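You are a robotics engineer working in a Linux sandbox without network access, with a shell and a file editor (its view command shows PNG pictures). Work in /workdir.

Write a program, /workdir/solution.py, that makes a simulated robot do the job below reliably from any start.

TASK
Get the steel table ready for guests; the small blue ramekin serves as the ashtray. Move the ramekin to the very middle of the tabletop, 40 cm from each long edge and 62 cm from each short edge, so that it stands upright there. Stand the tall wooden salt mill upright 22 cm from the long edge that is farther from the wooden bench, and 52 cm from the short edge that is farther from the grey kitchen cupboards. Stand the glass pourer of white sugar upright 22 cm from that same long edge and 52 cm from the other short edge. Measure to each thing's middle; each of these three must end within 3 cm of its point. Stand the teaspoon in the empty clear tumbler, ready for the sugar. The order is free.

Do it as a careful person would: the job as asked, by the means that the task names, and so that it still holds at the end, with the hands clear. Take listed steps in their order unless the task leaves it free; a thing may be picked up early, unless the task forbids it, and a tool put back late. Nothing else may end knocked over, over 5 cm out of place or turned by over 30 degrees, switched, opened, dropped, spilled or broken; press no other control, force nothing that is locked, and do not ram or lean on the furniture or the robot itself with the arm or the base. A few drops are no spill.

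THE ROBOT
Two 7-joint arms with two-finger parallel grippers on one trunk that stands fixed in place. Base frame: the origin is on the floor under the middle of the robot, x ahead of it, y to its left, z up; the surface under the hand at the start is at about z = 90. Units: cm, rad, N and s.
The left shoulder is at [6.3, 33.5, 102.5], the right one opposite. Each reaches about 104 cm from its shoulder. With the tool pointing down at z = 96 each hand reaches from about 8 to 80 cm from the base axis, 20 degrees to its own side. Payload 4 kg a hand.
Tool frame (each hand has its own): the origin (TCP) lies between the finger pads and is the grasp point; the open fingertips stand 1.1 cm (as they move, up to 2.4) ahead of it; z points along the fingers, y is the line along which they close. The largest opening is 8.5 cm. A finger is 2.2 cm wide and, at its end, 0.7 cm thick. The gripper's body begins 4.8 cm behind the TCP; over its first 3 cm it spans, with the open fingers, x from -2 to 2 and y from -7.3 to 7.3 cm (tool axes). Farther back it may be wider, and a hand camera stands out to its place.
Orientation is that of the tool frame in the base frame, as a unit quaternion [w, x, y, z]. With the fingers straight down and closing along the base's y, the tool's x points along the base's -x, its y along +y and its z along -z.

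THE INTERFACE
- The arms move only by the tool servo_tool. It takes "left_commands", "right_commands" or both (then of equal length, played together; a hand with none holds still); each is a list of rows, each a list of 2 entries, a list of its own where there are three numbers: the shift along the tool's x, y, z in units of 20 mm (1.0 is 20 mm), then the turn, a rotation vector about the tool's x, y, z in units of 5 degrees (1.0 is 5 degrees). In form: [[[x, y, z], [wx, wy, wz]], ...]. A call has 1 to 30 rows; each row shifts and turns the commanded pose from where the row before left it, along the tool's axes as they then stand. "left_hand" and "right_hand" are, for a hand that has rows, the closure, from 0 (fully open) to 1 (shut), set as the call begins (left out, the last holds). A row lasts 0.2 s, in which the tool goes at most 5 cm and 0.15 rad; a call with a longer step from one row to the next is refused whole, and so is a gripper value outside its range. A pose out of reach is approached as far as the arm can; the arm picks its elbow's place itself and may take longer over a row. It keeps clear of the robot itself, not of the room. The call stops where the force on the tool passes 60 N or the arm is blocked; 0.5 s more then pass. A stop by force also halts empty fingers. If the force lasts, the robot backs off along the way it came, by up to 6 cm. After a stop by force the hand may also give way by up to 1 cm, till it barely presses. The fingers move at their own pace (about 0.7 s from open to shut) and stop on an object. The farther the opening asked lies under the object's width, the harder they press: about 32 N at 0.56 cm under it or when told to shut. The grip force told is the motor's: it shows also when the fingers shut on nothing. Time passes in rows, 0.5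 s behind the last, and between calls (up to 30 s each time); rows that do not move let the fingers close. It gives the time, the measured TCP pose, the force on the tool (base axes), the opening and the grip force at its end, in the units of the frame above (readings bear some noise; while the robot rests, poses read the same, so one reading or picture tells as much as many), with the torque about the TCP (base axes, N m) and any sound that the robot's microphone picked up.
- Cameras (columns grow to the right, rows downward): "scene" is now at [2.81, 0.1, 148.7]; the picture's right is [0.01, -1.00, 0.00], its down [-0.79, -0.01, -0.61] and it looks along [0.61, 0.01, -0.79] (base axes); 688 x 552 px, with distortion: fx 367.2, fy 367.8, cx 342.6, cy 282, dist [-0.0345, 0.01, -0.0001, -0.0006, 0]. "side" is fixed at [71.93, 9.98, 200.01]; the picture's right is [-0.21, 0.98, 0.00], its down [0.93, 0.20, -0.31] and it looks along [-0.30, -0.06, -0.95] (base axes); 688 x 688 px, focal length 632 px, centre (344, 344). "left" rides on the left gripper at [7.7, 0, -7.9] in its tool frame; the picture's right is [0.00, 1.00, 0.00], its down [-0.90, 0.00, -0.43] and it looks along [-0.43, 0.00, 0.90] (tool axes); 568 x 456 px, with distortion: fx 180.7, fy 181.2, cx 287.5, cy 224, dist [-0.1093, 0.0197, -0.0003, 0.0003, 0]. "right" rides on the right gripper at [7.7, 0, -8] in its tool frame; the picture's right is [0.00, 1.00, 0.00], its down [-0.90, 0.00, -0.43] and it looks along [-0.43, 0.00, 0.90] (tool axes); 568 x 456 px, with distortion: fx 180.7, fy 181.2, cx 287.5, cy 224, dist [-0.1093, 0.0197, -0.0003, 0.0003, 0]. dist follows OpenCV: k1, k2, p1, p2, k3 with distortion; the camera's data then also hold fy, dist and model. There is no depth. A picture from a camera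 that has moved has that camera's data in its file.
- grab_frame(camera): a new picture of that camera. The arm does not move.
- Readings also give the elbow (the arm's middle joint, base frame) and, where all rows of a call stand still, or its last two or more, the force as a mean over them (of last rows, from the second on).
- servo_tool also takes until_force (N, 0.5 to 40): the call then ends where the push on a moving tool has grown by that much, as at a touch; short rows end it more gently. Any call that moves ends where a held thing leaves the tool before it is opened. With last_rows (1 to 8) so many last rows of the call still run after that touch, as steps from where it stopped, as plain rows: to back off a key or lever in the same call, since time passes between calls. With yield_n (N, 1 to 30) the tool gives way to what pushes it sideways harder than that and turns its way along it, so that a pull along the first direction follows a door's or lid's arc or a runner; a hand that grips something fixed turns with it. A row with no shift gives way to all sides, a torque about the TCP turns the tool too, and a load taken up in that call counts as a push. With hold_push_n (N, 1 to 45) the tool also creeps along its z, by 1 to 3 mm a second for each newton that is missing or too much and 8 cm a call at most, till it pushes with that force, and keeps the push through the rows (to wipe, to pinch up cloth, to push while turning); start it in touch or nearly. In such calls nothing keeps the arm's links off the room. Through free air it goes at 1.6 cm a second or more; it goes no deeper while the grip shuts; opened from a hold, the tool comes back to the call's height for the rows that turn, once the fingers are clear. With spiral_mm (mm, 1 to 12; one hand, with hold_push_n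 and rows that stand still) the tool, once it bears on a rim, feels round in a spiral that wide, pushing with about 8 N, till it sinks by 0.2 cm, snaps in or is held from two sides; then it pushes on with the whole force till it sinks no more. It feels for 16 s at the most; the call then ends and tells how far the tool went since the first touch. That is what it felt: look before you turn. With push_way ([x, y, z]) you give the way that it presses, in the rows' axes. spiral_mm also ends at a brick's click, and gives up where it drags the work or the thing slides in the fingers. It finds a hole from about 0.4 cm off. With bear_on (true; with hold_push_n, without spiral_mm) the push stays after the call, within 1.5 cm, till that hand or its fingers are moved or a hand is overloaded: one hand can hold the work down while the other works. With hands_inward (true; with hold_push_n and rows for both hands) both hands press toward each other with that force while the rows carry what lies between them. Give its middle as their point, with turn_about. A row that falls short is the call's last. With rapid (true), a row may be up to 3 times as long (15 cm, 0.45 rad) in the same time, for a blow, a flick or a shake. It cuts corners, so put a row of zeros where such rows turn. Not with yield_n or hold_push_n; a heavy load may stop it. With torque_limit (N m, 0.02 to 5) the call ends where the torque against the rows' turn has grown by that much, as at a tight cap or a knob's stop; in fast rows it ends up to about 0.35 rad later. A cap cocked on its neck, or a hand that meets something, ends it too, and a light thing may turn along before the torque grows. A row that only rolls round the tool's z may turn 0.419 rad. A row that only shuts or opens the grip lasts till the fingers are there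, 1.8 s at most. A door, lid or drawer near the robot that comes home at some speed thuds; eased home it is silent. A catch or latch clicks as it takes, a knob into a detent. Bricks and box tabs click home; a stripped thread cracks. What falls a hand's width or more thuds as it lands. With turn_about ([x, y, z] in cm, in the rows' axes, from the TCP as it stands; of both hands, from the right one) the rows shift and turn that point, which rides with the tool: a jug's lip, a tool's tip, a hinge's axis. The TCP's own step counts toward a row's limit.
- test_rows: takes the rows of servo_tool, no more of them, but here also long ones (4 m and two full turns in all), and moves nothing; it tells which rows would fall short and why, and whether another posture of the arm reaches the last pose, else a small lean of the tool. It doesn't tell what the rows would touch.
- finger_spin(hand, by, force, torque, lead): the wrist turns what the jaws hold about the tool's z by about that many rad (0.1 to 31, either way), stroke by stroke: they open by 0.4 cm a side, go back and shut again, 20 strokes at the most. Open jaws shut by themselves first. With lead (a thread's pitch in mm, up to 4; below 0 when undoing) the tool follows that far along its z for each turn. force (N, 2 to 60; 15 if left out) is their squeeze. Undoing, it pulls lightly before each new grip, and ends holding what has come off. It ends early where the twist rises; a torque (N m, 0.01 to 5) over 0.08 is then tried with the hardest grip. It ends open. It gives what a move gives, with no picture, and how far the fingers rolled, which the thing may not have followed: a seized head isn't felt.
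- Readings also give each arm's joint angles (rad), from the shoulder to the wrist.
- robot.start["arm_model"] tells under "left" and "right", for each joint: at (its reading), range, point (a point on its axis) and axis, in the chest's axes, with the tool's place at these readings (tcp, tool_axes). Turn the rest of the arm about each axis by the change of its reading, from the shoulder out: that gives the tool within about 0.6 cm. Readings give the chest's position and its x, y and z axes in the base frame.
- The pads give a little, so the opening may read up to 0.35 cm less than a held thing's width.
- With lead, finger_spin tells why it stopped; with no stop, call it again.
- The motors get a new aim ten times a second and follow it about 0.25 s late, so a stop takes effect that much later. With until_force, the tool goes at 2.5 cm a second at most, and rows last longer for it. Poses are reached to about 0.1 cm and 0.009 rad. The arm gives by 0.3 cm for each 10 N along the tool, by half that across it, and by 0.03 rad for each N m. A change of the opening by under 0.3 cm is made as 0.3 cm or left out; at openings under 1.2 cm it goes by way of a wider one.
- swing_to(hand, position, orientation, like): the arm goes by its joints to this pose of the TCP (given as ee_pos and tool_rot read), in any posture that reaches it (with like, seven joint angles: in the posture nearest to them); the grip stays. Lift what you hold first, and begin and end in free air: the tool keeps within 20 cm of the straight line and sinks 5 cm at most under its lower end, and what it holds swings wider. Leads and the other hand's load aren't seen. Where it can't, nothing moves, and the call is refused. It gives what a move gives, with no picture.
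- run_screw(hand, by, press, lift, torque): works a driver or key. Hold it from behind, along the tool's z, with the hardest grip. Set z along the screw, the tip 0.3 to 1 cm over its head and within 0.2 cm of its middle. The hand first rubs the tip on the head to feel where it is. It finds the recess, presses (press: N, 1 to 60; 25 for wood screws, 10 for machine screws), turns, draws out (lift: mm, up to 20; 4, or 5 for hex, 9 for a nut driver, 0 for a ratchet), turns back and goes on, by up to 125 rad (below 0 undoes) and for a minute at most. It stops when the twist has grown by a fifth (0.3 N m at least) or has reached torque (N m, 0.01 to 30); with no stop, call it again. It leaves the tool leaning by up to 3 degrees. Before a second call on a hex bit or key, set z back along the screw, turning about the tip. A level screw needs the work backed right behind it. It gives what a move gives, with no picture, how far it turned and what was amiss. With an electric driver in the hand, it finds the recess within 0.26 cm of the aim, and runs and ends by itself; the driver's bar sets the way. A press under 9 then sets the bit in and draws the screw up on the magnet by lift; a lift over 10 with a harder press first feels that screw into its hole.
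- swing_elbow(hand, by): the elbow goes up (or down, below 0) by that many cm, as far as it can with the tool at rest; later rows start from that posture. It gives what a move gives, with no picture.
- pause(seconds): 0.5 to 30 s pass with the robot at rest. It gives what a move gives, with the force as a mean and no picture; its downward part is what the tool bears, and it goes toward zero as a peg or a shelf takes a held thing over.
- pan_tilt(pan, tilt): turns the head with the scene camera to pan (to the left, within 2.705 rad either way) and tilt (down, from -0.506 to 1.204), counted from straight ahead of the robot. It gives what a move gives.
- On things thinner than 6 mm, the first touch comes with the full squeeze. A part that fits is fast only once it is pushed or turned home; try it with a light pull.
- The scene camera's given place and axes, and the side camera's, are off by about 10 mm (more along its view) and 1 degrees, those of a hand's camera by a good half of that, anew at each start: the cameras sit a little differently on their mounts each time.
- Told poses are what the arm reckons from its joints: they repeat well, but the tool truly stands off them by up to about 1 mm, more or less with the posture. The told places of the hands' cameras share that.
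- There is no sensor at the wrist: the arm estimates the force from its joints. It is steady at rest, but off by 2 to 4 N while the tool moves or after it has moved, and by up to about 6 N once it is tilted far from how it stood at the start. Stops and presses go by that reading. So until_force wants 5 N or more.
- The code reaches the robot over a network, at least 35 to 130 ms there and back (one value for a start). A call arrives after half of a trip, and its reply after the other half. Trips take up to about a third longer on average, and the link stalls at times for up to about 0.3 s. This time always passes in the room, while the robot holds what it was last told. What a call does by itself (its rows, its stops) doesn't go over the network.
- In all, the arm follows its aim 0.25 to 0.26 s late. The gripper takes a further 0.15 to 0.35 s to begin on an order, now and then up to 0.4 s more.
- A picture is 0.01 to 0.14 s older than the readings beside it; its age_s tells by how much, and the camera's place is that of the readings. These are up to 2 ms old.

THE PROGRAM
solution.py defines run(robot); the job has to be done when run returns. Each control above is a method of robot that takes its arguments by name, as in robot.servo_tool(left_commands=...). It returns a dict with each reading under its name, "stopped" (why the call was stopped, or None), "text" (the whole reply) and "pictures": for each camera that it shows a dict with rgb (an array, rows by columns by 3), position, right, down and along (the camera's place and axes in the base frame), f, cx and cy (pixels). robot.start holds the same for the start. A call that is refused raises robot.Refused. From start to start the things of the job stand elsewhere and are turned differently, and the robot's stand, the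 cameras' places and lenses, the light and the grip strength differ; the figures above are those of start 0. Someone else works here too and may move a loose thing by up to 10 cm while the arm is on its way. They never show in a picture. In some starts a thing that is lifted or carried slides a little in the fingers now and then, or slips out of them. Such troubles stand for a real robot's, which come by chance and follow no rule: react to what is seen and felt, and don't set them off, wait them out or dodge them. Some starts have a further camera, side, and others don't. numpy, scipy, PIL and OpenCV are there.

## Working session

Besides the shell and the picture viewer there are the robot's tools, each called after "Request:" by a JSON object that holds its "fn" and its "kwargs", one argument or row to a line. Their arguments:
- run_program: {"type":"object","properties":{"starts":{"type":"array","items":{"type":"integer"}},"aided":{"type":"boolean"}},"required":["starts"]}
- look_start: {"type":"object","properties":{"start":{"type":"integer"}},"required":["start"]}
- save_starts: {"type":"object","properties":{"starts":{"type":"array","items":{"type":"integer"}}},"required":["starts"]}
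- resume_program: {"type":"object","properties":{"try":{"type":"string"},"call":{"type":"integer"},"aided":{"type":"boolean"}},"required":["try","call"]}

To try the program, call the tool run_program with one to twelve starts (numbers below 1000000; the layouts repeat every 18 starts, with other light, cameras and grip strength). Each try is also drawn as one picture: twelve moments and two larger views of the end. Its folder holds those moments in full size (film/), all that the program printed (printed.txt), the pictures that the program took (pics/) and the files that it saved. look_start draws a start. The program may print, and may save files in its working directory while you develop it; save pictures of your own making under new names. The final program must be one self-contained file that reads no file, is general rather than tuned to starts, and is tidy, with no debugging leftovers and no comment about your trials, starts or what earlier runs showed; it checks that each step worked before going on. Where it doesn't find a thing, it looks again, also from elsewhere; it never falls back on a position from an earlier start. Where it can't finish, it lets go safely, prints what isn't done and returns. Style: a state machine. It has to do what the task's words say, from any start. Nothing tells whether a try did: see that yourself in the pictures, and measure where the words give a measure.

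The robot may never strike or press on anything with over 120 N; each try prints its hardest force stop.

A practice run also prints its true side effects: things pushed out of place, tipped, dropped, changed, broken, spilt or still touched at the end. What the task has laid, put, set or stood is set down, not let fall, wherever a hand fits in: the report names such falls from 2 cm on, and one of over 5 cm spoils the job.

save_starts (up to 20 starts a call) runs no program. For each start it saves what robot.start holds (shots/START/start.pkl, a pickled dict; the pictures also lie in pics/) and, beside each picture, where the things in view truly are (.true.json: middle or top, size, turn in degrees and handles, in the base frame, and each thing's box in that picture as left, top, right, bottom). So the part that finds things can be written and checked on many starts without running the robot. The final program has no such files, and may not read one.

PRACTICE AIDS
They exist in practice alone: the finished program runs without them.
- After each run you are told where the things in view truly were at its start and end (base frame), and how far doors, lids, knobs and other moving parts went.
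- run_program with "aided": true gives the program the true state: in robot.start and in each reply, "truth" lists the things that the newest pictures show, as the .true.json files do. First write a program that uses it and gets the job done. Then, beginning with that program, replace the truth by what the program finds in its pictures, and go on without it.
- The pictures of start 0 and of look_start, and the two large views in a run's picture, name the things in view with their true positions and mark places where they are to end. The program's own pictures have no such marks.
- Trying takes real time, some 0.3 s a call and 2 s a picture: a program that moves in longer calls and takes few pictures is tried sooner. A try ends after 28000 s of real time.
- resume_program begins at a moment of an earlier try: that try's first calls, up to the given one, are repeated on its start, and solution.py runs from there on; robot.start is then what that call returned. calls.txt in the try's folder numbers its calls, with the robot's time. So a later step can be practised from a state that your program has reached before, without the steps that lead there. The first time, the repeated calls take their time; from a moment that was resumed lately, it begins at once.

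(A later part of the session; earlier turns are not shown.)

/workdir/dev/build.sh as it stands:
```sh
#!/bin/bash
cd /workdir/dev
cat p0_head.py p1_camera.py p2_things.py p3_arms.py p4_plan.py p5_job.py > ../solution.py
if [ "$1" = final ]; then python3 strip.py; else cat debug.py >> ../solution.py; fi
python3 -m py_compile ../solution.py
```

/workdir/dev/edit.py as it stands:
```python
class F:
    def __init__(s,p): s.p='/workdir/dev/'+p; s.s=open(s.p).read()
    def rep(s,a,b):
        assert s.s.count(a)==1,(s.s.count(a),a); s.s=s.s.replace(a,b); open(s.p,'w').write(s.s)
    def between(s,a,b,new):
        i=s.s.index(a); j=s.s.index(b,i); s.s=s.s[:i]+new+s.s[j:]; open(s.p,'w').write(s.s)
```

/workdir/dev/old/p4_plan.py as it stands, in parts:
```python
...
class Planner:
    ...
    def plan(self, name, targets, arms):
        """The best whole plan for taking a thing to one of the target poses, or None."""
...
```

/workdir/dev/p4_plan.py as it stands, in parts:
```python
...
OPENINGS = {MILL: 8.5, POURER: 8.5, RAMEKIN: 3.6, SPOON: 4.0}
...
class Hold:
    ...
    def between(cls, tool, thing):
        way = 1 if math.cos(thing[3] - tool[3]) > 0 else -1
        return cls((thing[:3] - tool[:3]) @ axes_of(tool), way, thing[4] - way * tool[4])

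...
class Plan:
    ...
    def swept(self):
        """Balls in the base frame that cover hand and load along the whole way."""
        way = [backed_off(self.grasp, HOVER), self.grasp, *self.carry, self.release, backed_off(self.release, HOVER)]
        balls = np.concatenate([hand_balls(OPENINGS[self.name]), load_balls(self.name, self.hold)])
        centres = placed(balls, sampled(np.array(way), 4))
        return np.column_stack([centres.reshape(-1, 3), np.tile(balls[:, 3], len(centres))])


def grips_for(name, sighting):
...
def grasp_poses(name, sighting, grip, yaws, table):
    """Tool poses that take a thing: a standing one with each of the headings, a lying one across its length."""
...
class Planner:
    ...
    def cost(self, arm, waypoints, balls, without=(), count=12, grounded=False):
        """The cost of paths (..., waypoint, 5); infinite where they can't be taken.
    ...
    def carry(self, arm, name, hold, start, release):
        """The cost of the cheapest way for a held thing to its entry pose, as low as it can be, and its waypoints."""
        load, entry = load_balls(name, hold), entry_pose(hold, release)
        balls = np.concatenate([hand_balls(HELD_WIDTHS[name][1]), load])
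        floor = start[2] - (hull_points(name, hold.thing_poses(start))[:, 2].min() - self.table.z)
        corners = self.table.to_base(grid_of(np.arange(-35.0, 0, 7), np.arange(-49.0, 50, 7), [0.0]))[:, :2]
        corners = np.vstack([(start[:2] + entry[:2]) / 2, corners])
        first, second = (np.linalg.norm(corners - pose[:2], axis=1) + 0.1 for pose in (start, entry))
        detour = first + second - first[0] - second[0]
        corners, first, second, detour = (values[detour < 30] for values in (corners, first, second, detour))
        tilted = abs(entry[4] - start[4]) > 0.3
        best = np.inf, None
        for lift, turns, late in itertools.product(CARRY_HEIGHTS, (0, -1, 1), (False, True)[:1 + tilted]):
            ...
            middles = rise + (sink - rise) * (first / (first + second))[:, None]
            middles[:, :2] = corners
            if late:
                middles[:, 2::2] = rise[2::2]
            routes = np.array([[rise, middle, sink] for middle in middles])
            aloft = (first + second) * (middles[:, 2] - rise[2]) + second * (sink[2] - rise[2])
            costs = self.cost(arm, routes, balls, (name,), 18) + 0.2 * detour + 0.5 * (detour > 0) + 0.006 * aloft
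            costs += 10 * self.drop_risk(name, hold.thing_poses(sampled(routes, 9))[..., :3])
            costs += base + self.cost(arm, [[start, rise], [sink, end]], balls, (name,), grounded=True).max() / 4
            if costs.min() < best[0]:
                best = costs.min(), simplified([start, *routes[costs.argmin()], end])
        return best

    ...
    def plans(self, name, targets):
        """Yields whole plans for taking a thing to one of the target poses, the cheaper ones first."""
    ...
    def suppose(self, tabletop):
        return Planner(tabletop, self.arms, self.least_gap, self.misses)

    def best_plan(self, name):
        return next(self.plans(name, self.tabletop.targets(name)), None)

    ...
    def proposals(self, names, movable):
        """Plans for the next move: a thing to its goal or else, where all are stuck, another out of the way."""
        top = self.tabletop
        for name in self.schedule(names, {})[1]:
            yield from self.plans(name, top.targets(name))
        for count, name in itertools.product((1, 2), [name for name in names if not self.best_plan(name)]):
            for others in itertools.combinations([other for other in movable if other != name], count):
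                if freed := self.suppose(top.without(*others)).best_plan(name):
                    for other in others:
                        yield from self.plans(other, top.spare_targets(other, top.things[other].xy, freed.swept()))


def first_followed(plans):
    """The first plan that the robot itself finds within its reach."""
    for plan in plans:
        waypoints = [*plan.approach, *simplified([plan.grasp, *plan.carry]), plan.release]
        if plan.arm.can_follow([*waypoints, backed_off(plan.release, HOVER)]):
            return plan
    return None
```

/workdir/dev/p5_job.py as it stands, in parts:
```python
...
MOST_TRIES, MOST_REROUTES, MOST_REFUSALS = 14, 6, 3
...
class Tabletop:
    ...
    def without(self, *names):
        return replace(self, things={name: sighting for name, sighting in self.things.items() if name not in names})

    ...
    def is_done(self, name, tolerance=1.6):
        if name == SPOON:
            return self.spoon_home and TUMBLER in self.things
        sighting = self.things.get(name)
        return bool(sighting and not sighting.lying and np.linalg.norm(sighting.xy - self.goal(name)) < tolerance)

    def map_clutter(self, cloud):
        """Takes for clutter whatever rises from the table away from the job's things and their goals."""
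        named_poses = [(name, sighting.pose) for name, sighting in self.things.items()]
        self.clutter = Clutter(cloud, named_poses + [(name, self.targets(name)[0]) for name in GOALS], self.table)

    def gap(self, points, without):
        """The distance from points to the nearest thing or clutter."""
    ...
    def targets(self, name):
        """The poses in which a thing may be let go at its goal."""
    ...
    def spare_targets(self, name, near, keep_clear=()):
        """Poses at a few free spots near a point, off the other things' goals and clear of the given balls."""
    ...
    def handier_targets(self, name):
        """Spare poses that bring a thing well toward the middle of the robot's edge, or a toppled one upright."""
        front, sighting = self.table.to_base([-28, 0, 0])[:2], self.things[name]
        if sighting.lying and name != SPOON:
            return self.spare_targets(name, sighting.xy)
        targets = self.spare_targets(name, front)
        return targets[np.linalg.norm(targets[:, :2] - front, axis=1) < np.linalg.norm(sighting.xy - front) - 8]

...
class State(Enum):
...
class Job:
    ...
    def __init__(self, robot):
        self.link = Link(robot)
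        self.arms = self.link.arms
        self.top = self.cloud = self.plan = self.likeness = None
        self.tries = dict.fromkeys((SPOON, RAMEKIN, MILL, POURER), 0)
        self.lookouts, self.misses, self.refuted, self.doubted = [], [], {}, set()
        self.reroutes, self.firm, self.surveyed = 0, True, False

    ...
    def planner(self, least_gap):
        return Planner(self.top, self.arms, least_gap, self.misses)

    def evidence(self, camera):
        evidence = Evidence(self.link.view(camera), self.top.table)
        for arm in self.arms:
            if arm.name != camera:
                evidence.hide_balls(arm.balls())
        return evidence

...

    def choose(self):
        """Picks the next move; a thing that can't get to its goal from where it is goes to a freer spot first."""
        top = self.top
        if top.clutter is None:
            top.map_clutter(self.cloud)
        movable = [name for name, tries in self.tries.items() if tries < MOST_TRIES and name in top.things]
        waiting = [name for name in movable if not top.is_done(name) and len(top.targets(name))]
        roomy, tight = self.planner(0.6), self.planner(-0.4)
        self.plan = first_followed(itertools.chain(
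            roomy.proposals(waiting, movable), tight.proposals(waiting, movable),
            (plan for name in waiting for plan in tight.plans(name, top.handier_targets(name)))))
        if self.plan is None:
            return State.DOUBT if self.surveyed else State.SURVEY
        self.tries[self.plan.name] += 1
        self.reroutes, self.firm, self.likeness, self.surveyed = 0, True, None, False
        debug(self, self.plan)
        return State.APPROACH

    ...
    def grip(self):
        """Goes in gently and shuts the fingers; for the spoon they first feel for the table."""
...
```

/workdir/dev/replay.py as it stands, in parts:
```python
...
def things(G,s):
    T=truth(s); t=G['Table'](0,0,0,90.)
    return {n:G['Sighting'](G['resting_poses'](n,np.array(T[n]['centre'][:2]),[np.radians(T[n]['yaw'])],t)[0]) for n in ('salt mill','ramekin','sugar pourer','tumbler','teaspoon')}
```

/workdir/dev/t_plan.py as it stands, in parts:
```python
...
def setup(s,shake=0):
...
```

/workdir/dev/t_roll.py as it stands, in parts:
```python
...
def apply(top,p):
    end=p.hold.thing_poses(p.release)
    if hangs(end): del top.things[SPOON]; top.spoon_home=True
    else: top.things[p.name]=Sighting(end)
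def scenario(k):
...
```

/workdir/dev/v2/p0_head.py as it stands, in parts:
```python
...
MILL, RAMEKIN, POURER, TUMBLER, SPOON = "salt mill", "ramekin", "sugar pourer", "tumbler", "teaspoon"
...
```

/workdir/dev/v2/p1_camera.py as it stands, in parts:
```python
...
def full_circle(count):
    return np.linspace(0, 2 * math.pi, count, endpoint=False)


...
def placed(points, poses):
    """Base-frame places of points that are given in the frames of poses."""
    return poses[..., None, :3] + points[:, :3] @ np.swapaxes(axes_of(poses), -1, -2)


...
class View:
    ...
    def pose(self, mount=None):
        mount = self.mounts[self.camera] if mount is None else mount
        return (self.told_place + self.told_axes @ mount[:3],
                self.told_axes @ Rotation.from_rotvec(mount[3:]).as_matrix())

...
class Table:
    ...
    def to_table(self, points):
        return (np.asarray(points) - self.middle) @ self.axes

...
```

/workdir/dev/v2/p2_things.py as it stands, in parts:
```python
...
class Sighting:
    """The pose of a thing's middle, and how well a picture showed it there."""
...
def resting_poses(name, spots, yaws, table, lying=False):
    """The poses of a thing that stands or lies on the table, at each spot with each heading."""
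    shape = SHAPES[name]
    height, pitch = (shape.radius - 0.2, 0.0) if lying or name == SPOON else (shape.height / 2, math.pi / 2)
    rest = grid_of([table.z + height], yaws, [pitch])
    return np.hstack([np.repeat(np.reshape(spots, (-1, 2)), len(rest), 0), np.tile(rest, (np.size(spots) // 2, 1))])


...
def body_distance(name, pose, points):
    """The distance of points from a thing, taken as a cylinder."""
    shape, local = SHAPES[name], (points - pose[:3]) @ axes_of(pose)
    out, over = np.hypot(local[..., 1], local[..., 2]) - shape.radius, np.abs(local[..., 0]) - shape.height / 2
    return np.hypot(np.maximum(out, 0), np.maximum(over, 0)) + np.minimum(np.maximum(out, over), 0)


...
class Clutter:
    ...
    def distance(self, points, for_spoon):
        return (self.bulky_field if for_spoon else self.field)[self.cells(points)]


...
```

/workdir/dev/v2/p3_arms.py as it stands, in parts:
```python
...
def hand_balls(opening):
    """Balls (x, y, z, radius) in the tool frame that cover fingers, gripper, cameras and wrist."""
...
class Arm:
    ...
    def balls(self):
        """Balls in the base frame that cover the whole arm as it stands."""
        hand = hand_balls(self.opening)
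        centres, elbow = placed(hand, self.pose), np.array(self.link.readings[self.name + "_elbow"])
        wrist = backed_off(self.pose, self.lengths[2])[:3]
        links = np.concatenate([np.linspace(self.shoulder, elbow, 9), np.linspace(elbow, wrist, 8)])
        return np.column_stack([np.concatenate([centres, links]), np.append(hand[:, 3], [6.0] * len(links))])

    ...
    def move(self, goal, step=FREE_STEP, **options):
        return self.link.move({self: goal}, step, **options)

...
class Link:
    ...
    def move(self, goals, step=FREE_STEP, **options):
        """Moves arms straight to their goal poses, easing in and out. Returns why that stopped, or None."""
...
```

```bash
cd /workdir/dev; python3 - <<'E'
from edit import F
f=F('p4_plan.py')
f.rep("""                if freed := self.suppose(top.without(*others)).best_plan(name):
                    for other in others:
                        yield from self.plans(other, top.spare_targets(other, top.things[other].xy, freed.swept()))
""","""                if freed := self.suppose(top.without(*others)).best_plan(name):
                    yield from self.clearing_plans(others, freed.swept())

    def clearing_plans(self, names, balls):
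        \"\"\"Plans that take those of the things that are in the balls' way to a spare spot.\"\"\"
        for name in names:
            sighting = self.tabletop.things[name]
            if np.min(body_distance(name, sighting.pose, balls[:, :3]) - balls[:, 3]) < 2:
                yield from self.plans(name, self.tabletop.spare_targets(name, sighting.xy, balls))
""")
f=F('p5_job.py')
f.rep("""        self.lookouts, self.misses, self.refuted, self.doubted = [], [], {}, set()
""","""        self.lookouts, self.misses, self.refuted, self.doubted, self.set_aside = [], [], {}, set(), set()
""")
f.rep("""    def evidence(self, camera):
""","""    def next_plan(self, names, movable):
        \"\"\"A move for these things: with room to spare, else a tight one, else one to a handier spot.\"\"\"
        roomy, tight = self.planner(0.6), self.planner(-0.4)
        return first_followed(itertools.chain(
            roomy.proposals(names, movable), tight.proposals(names, movable),
            (plan for name in names for plan in tight.plans(name, self.top.handier_targets(name)))))

    def evidence(self, camera):
""")
f.between("    def choose(self):","        self.tries[self.plan.name] += 1",'''    def choose(self):
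        """Picks the next move. A thing is taken off its goal once at most to make room, and then goes back last."""
        top = self.top
        if top.clutter is None:
            top.map_clutter(self.cloud)
        known = [name for name, tries in self.tries.items() if tries < MOST_TRIES and name in top.things]
        movable = [name for name in known if not (name in self.set_aside and top.is_done(name))]
        waiting = [name for name in known if not top.is_done(name) and len(top.targets(name))]
        self.plan = (self.next_plan([name for name in waiting if name not in self.set_aside], movable)
                     or self.next_plan([name for name in waiting if name in self.set_aside], movable))
        if self.plan is None:
            return State.DOUBT if self.surveyed else State.SURVEY
        if top.is_done(self.plan.name):
            self.set_aside.add(self.plan.name)
''')
E
./build.sh final; export OMP_NUM_THREADS=1 OPENBLAS_NUM_THREADS=1
(timeout 570 python3 t_roll.py "[29,48,51,64,69,74,16]" > /tmp/r0.txt 2>&1 & (python3 t_95.py | head -3; timeout 500 python3 t_roll.py "[76,77,95,97,101]") > /tmp/r1.txt 2>&1; wait); cat /tmp/r0.txt /tmp/r1.txt
```

```text
long lines: [] lines 1659
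29 sal [-11.1  10.6] 106 sug STUCK ['salt mill'] 8
48 sal [-9.5 -0.8] 279 sug sal  30
51 sug [-11.2  -6.7] 378 sug  4
64 tea [-16.9 -37.4] 378 ram sug sal STUCK ['teaspoon'] 10
69 sal [-21.3 -20.6] 233 sal sug  12
74 sal [-10.8 -18. ] 271 sug STUCK ['salt mill'] 118
all 0.6 goal False spare False spoon False
all -0.4 goal False spare False spoon False
all -1.5 goal True spare True spoon False
76 sal [-9.8 -0.5] 274 sug sal  16
77 sug [-10.1  -0.9] 315 tea sal sal* sug sal  28
95 sal [-13.7  17.4] 91  STUCK ['salt mill'] 7
97 sal [-26.4 -28.5] 270 sug STUCK ['salt mill'] 8
101 sal [-26.8 -27.9] 315 sug sal  4
```

```bash
cd /workdir/dev; cat > t_95.py <<'E'
from t_roll import *
def report(job,n):
    top=job.top; t=top.table; sg=top.things[n]; print({k[:3]:t.to_table(v.pose[:3])[:2] for k,v in top.things.items()},round(math.degrees(sg.pose[3])))
    for g in grips_for(n,sg):
        if abs(g.lean-0.2)>0.05 or g.side<0: continue
        p=grasp_poses(n,sg,g,full_circle(24),t)[0]; B=hand_balls(OPENINGS[n]); c=placed(B,p)
        d={k[:3]:(body_distance(k,v.pose,c)-B[:,3]) for k,v in top.things.items() if k!=n}; d['clu']=top.clutter.distance(c,n==SPOON)-B[:,3]
        print('   along',g.along,{k:(round(float(v.min()),1),int(v.argmin())) for k,v in d.items() if v.min()<1.5})
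job=setup(95); top=job.top; t=top.table
def S(n,x,y,a=0,ly=False): top.things[n]=Sighting(resting_poses(n,np.array([x,y]),[math.radians(a)],t,ly)[0])
S(MILL,46.7,-5.3,285,True); S(RAMEKIN,75.5,5); S(POURER,57.3,-5.7); S(TUMBLER,61.9,-15.6); S(SPOON,44.7,-12.1,307)
report(job,MILL)
for k in (29,64,74,95,97,16): j,n=scenario(k); print(k,end=' '); report(j,n)
job.surveyed=True; out=[]; t0=time.time()
while job.choose()==State.APPROACH and len(out)<12:
    job.surveyed=True; p=job.plan; apply(top,p); out.append(p.name[:3]+('' if top.is_done(p.name) else '*')+' %.1f'%p.grip.along)
print(out,[m for m in job.tries if not top.is_done(m)],round(time.time()-t0))
E
timeout 570 python3 t_95.py
```

```text
{'sal': array([-28.3, -10. ]), 'ram': array([0.4, 0.4]), 'sug': array([-17.7, -10.4]), 'tum': array([-13.1, -20.2]), 'tea': array([-30.3, -16.8])} 285
   along 2.5 {'sug': (-0.8, 5), 'tea': (-0.1, 0)}
   along 5.5 {'sug': (0.3, 5), 'tea': (0.0, 0)}
   along -0.5 {'sug': (-0.3, 7), 'tea': (0.4, 0)}
   along -3.5 {'sug': (1.5, 7)}
29 {'sal': array([-11.1,  10.6]), 'ram': array([0., 0.]), 'sug': array([-32.4,  31.3]), 'tum': array([-29.6, -39.9])} 106
   along 2.5 {'clu': (-1.8, 4)}
   along 5.5 {'clu': (-1.8, 4)}
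   along -0.5 {'clu': (-1.8, 4)}
   along -3.5 {'clu': (-1.8, 4)}
64 {'sal': array([-37.1,  -8.8]), 'ram': array([-19.6,  17.8]), 'sug': array([-24.,  39.]), 'tum': array([-18., -46.]), 'tea': array([-16.9, -37.4])} 378
   along 1.7 {'tum': (-1.8, 7)}
74 {'sal': array([-10.8, -18. ]), 'ram': array([0., 0.]), 'sug': array([-23.7,  36.8]), 'tum': array([-24. , -52.7])} 271
   along 2.5 {'clu': (-0.2, 1)}
   along 5.5 {'clu': (-0.2, 1)}
   along -0.5 {'clu': (-0.2, 1)}
   along -3.5 {'clu': (-1.2, 1)}
95 {'sal': array([-13.7,  17.4]), 'ram': array([-0.,  0.]), 'sug': array([-18., -10.]), 'tum': array([-13.3, -20.1])} 91
   along 2.5 {'clu': (-1.8, 4)}
   along 5.5 {'clu': (-1.8, 4)}
   along -0.5 {'clu': (-1.8, 4)}
   along -3.5 {'clu': (-1.8, 4)}
97 {'sal': array([-26.4, -28.5]), 'ram': array([0., 0.]), 'sug': array([-30. ,  35.1]), 'tum': array([-35.4, -28.6])} 270
   along 2.5 {'tum': (-1.1, 4)}
   along 5.5 {'tum': (1.4, 4)}
   along -0.5 {'tum': (-2.4, 4)}
   along -3.5 {'tum': (-1.8, 6)}
16 {'sal': array([-32.2,   2.3]), 'ram': array([-0.,  0.]), 'sug': array([-30.1,  37.1]), 'tum': array([-24.2, -32.6]), 'tea': array([-25. ,  -1.4])} 227
   along 2.5 {'tea': (1.1, 1)}
   along 5.5 {}
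   along -0.5 {'tea': (-0.2, 1)}
   along -3.5 {'tea': (1.2, 1)}
['sug* 0.0', 'sug 0.0'] ['teaspoon', 'salt mill'] 493
```

```bash
cd /workdir/dev; python3 - <<'E'
from edit import F
f=F('p4_plan.py')
f.rep("""        floor = start[2] - (hull_points""","""        untouched = balls[self.tabletop.gap(placed(balls, start), (name,)) > balls[:, 3] + self.least_gap]
        floor = start[2] - (hull_points""")
f.rep("""            costs += base + self.cost(arm, [[start, rise], [sink, end]], balls, (name,), grounded=True).max() / 4
""","""            costs += base + max(self.cost(arm, [start, rise], untouched, (name,), grounded=True),
                                self.cost(arm, [sink, end], balls, (name,), grounded=True)) / 4
""")
f.rep('''        """The cost of the cheapest way for a held thing to its entry pose, as low as it can be, and its waypoints."""
''','''        """The cost of the cheapest way for a held thing to its entry pose, as low as it can be, and its waypoints.

        The thing may rise straight up from whatever it rests against."""
''')
E
./build.sh final; export OMP_NUM_THREADS=1 OPENBLAS_NUM_THREADS=1
(timeout 570 python3 t_roll.py "[97,16,74]" > /tmp/r0.txt 2>&1 & (timeout 560 python3 t_95.py | tail -1) > /tmp/r1.txt 2>&1; wait); cat /tmp/r0.txt /tmp/r1.txt
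```

```text
long lines: [] lines 1663
97 sal [-26.4 -28.5] 270 sug STUCK ['salt mill'] 9
16 sal [-32.2   2.3] 227 sal tea sug  29
74 sal [-10.8 -18. ] 271 sug sal  11
['sal -3.5', 'tea 1.7'] [] 5
```

```bash
cd /workdir/dev; cat topple.py; cat topple2.py; export OMP_NUM_THREADS=1 OPENBLAS_NUM_THREADS=1
nohup sh -c 'python3 t_roll.py "range(0,108,2)" > /tmp/r0.txt 2>&1 & python3 t_roll.py "range(1,108,2)" > /tmp/r1.txt 2>&1; wait' > /dev/null 2>&1 &
```

```text
_choose = Job.choose
def _topple(self):
    Job.choose = _choose
    top = self.top; top.map_clutter(self.cloud); xy = top.things[MILL].xy; arm = self.arms[1]; best = None
    for a in full_circle(24):
        h = heading(a); base = np.append(xy, top.table.z + 3)
        line = base + np.outer(np.arange(3, 26, 2), h)
        back = base + 12 * UP - np.outer(np.arange(4, 12, 2), h)
        room = min(top.gap(line, (MILL,)).min(), top.table.margin(line).min(), top.gap(back, (MILL,)).min() + 3)
        if best is None or room > best[0]: best = room, a
    h = heading(best[1]); yaw = arm.pose[3] + wrap(0.8 - arm.pose[3])
    p = np.array([*(xy - 7 * h[:2]), top.table.z + 15.5, yaw, 0.2])
    print("topple", best)
    self.travel(arm, shifted(p, 9 * UP)); arm.set_opening(0); arm.move(p, 1.0)
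    arm.move(shifted(arm.pose, 10.5 * h), 0.6); arm.move(shifted(arm.pose, 8 * UP)); arm.set_opening(8.5)
    return State.SURVEY
Job.choose = _topple

VICTIM = POURER


_choose = Job.choose
def _topple(self):
    Job.choose = _choose
    top = self.top; top.map_clutter(self.cloud); xy = top.things[VICTIM].xy; arm = self.arms[0]; best = None
    for a in full_circle(24):
        h = heading(a); base = np.append(xy, top.table.z + 3)
        line = base + np.outer(np.arange(3, 26, 2), h)
        back = base + 12 * UP - np.outer(np.arange(4, 12, 2), h)
        room = min(top.gap(line, (VICTIM,)).min(), top.table.margin(line).min(), top.gap(back, (VICTIM,)).min() + 3)
        if best is None or room > best[0]: best = room, a
    h = heading(best[1]); yaw = arm.pose[3] + wrap(-0.8 - arm.pose[3])
    p = np.array([*(xy - 7.5 * h[:2]), top.table.z + SHAPES[VICTIM].height - 2.3, yaw, 0.2])
    print("topple", best)
    self.travel(arm, shifted(p, 9 * UP)); arm.set_opening(0); arm.move(p, 1.0)
    arm.move(shifted(arm.pose, 10 * h), 0.6); arm.move(shifted(arm.pose, 8 * UP)); arm.set_opening(8.5)
    return State.SURVEY
Job.choose = _topple
```

```bash
cd /workdir; ls dev; grep -E "STUCK|Error" /tmp/r0.txt /tmp/r1.txt; wc -l /tmp/r0.txt /tmp/r1.txt; pgrep -af t_roll
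```

```text
at.py
base.py
build.sh
cloud100.pkl
cloud101.pkl
cloud102.pkl
cloud103.pkl
cloud104.pkl
cloud105.pkl
cloud106.pkl
cloud107.pkl
cloud36.pkl
cloud37.pkl
cloud38.pkl
cloud39.pkl
cloud40.pkl
cloud41.pkl
cloud42.pkl
cloud43.pkl
cloud44.pkl
cloud45.pkl
cloud46.pkl
cloud47.pkl
cloud48.pkl
cloud49.pkl
cloud50.pkl
cloud51.pkl
cloud52.pkl
cloud53.pkl
cloud54.pkl
cloud55.pkl
cloud56.pkl
cloud57.pkl
cloud58.pkl
cloud59.pkl
cloud60.pkl
cloud61.pkl
cloud62.pkl
cloud63.pkl
cloud64.pkl
cloud65.pkl
cloud66.pkl
cloud67.pkl
cloud68.pkl
cloud69.pkl
cloud70.pkl
cloud71.pkl
cloud72.pkl
cloud73.pkl
cloud74.pkl
cloud75.pkl
cloud76.pkl
cloud77.pkl
cloud78.pkl
cloud79.pkl
cloud80.pkl
cloud81.pkl
cloud82.pkl
cloud83.pkl
cloud84.pkl
cloud85.pkl
cloud86.pkl
cloud87.pkl
cloud88.pkl
cloud89.pkl
cloud90.pkl
cloud91.pkl
cloud92.pkl
cloud93.pkl
cloud94.pkl
cloud95.pkl
cloud96.pkl
cloud97.pkl
cloud98.pkl
cloud99.pkl
crop.py
data.py
debug.py
edit.py
falsehook.py
final_v1.py
held.py
old
p0_head.py
p1_camera.py
p2_things.py
p3_arms.py
p4_plan.py
p5_job.py
replay.py
strip.py
t_104.py
t_104b.py
t_104c.py
t_95.py
t_aim.py
t_blob.py
t_clut.py
t_edge.py
t_false.py
t_find.py
t_foliage.py
t_home.py
t_look.py
t_lump.py
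t_lying.py
t_margin.py
t_plan.py
t_prof.py
t_roll.py
t_round.py
t_shape.py
t_slide.py
t_spoon.py
t_table.py
tail.py
topple.py
topple2.py
v1
v2
  4 /tmp/r0.txt
  3 /tmp/r1.txt
  7 total
7506 sh -c python3 t_roll.py "range(0,108,2)" > /tmp/r0.txt 2>&1 & python3 t_roll.py "range(1,108,2)" > /tmp/r1.txt 2>&1; wait
```

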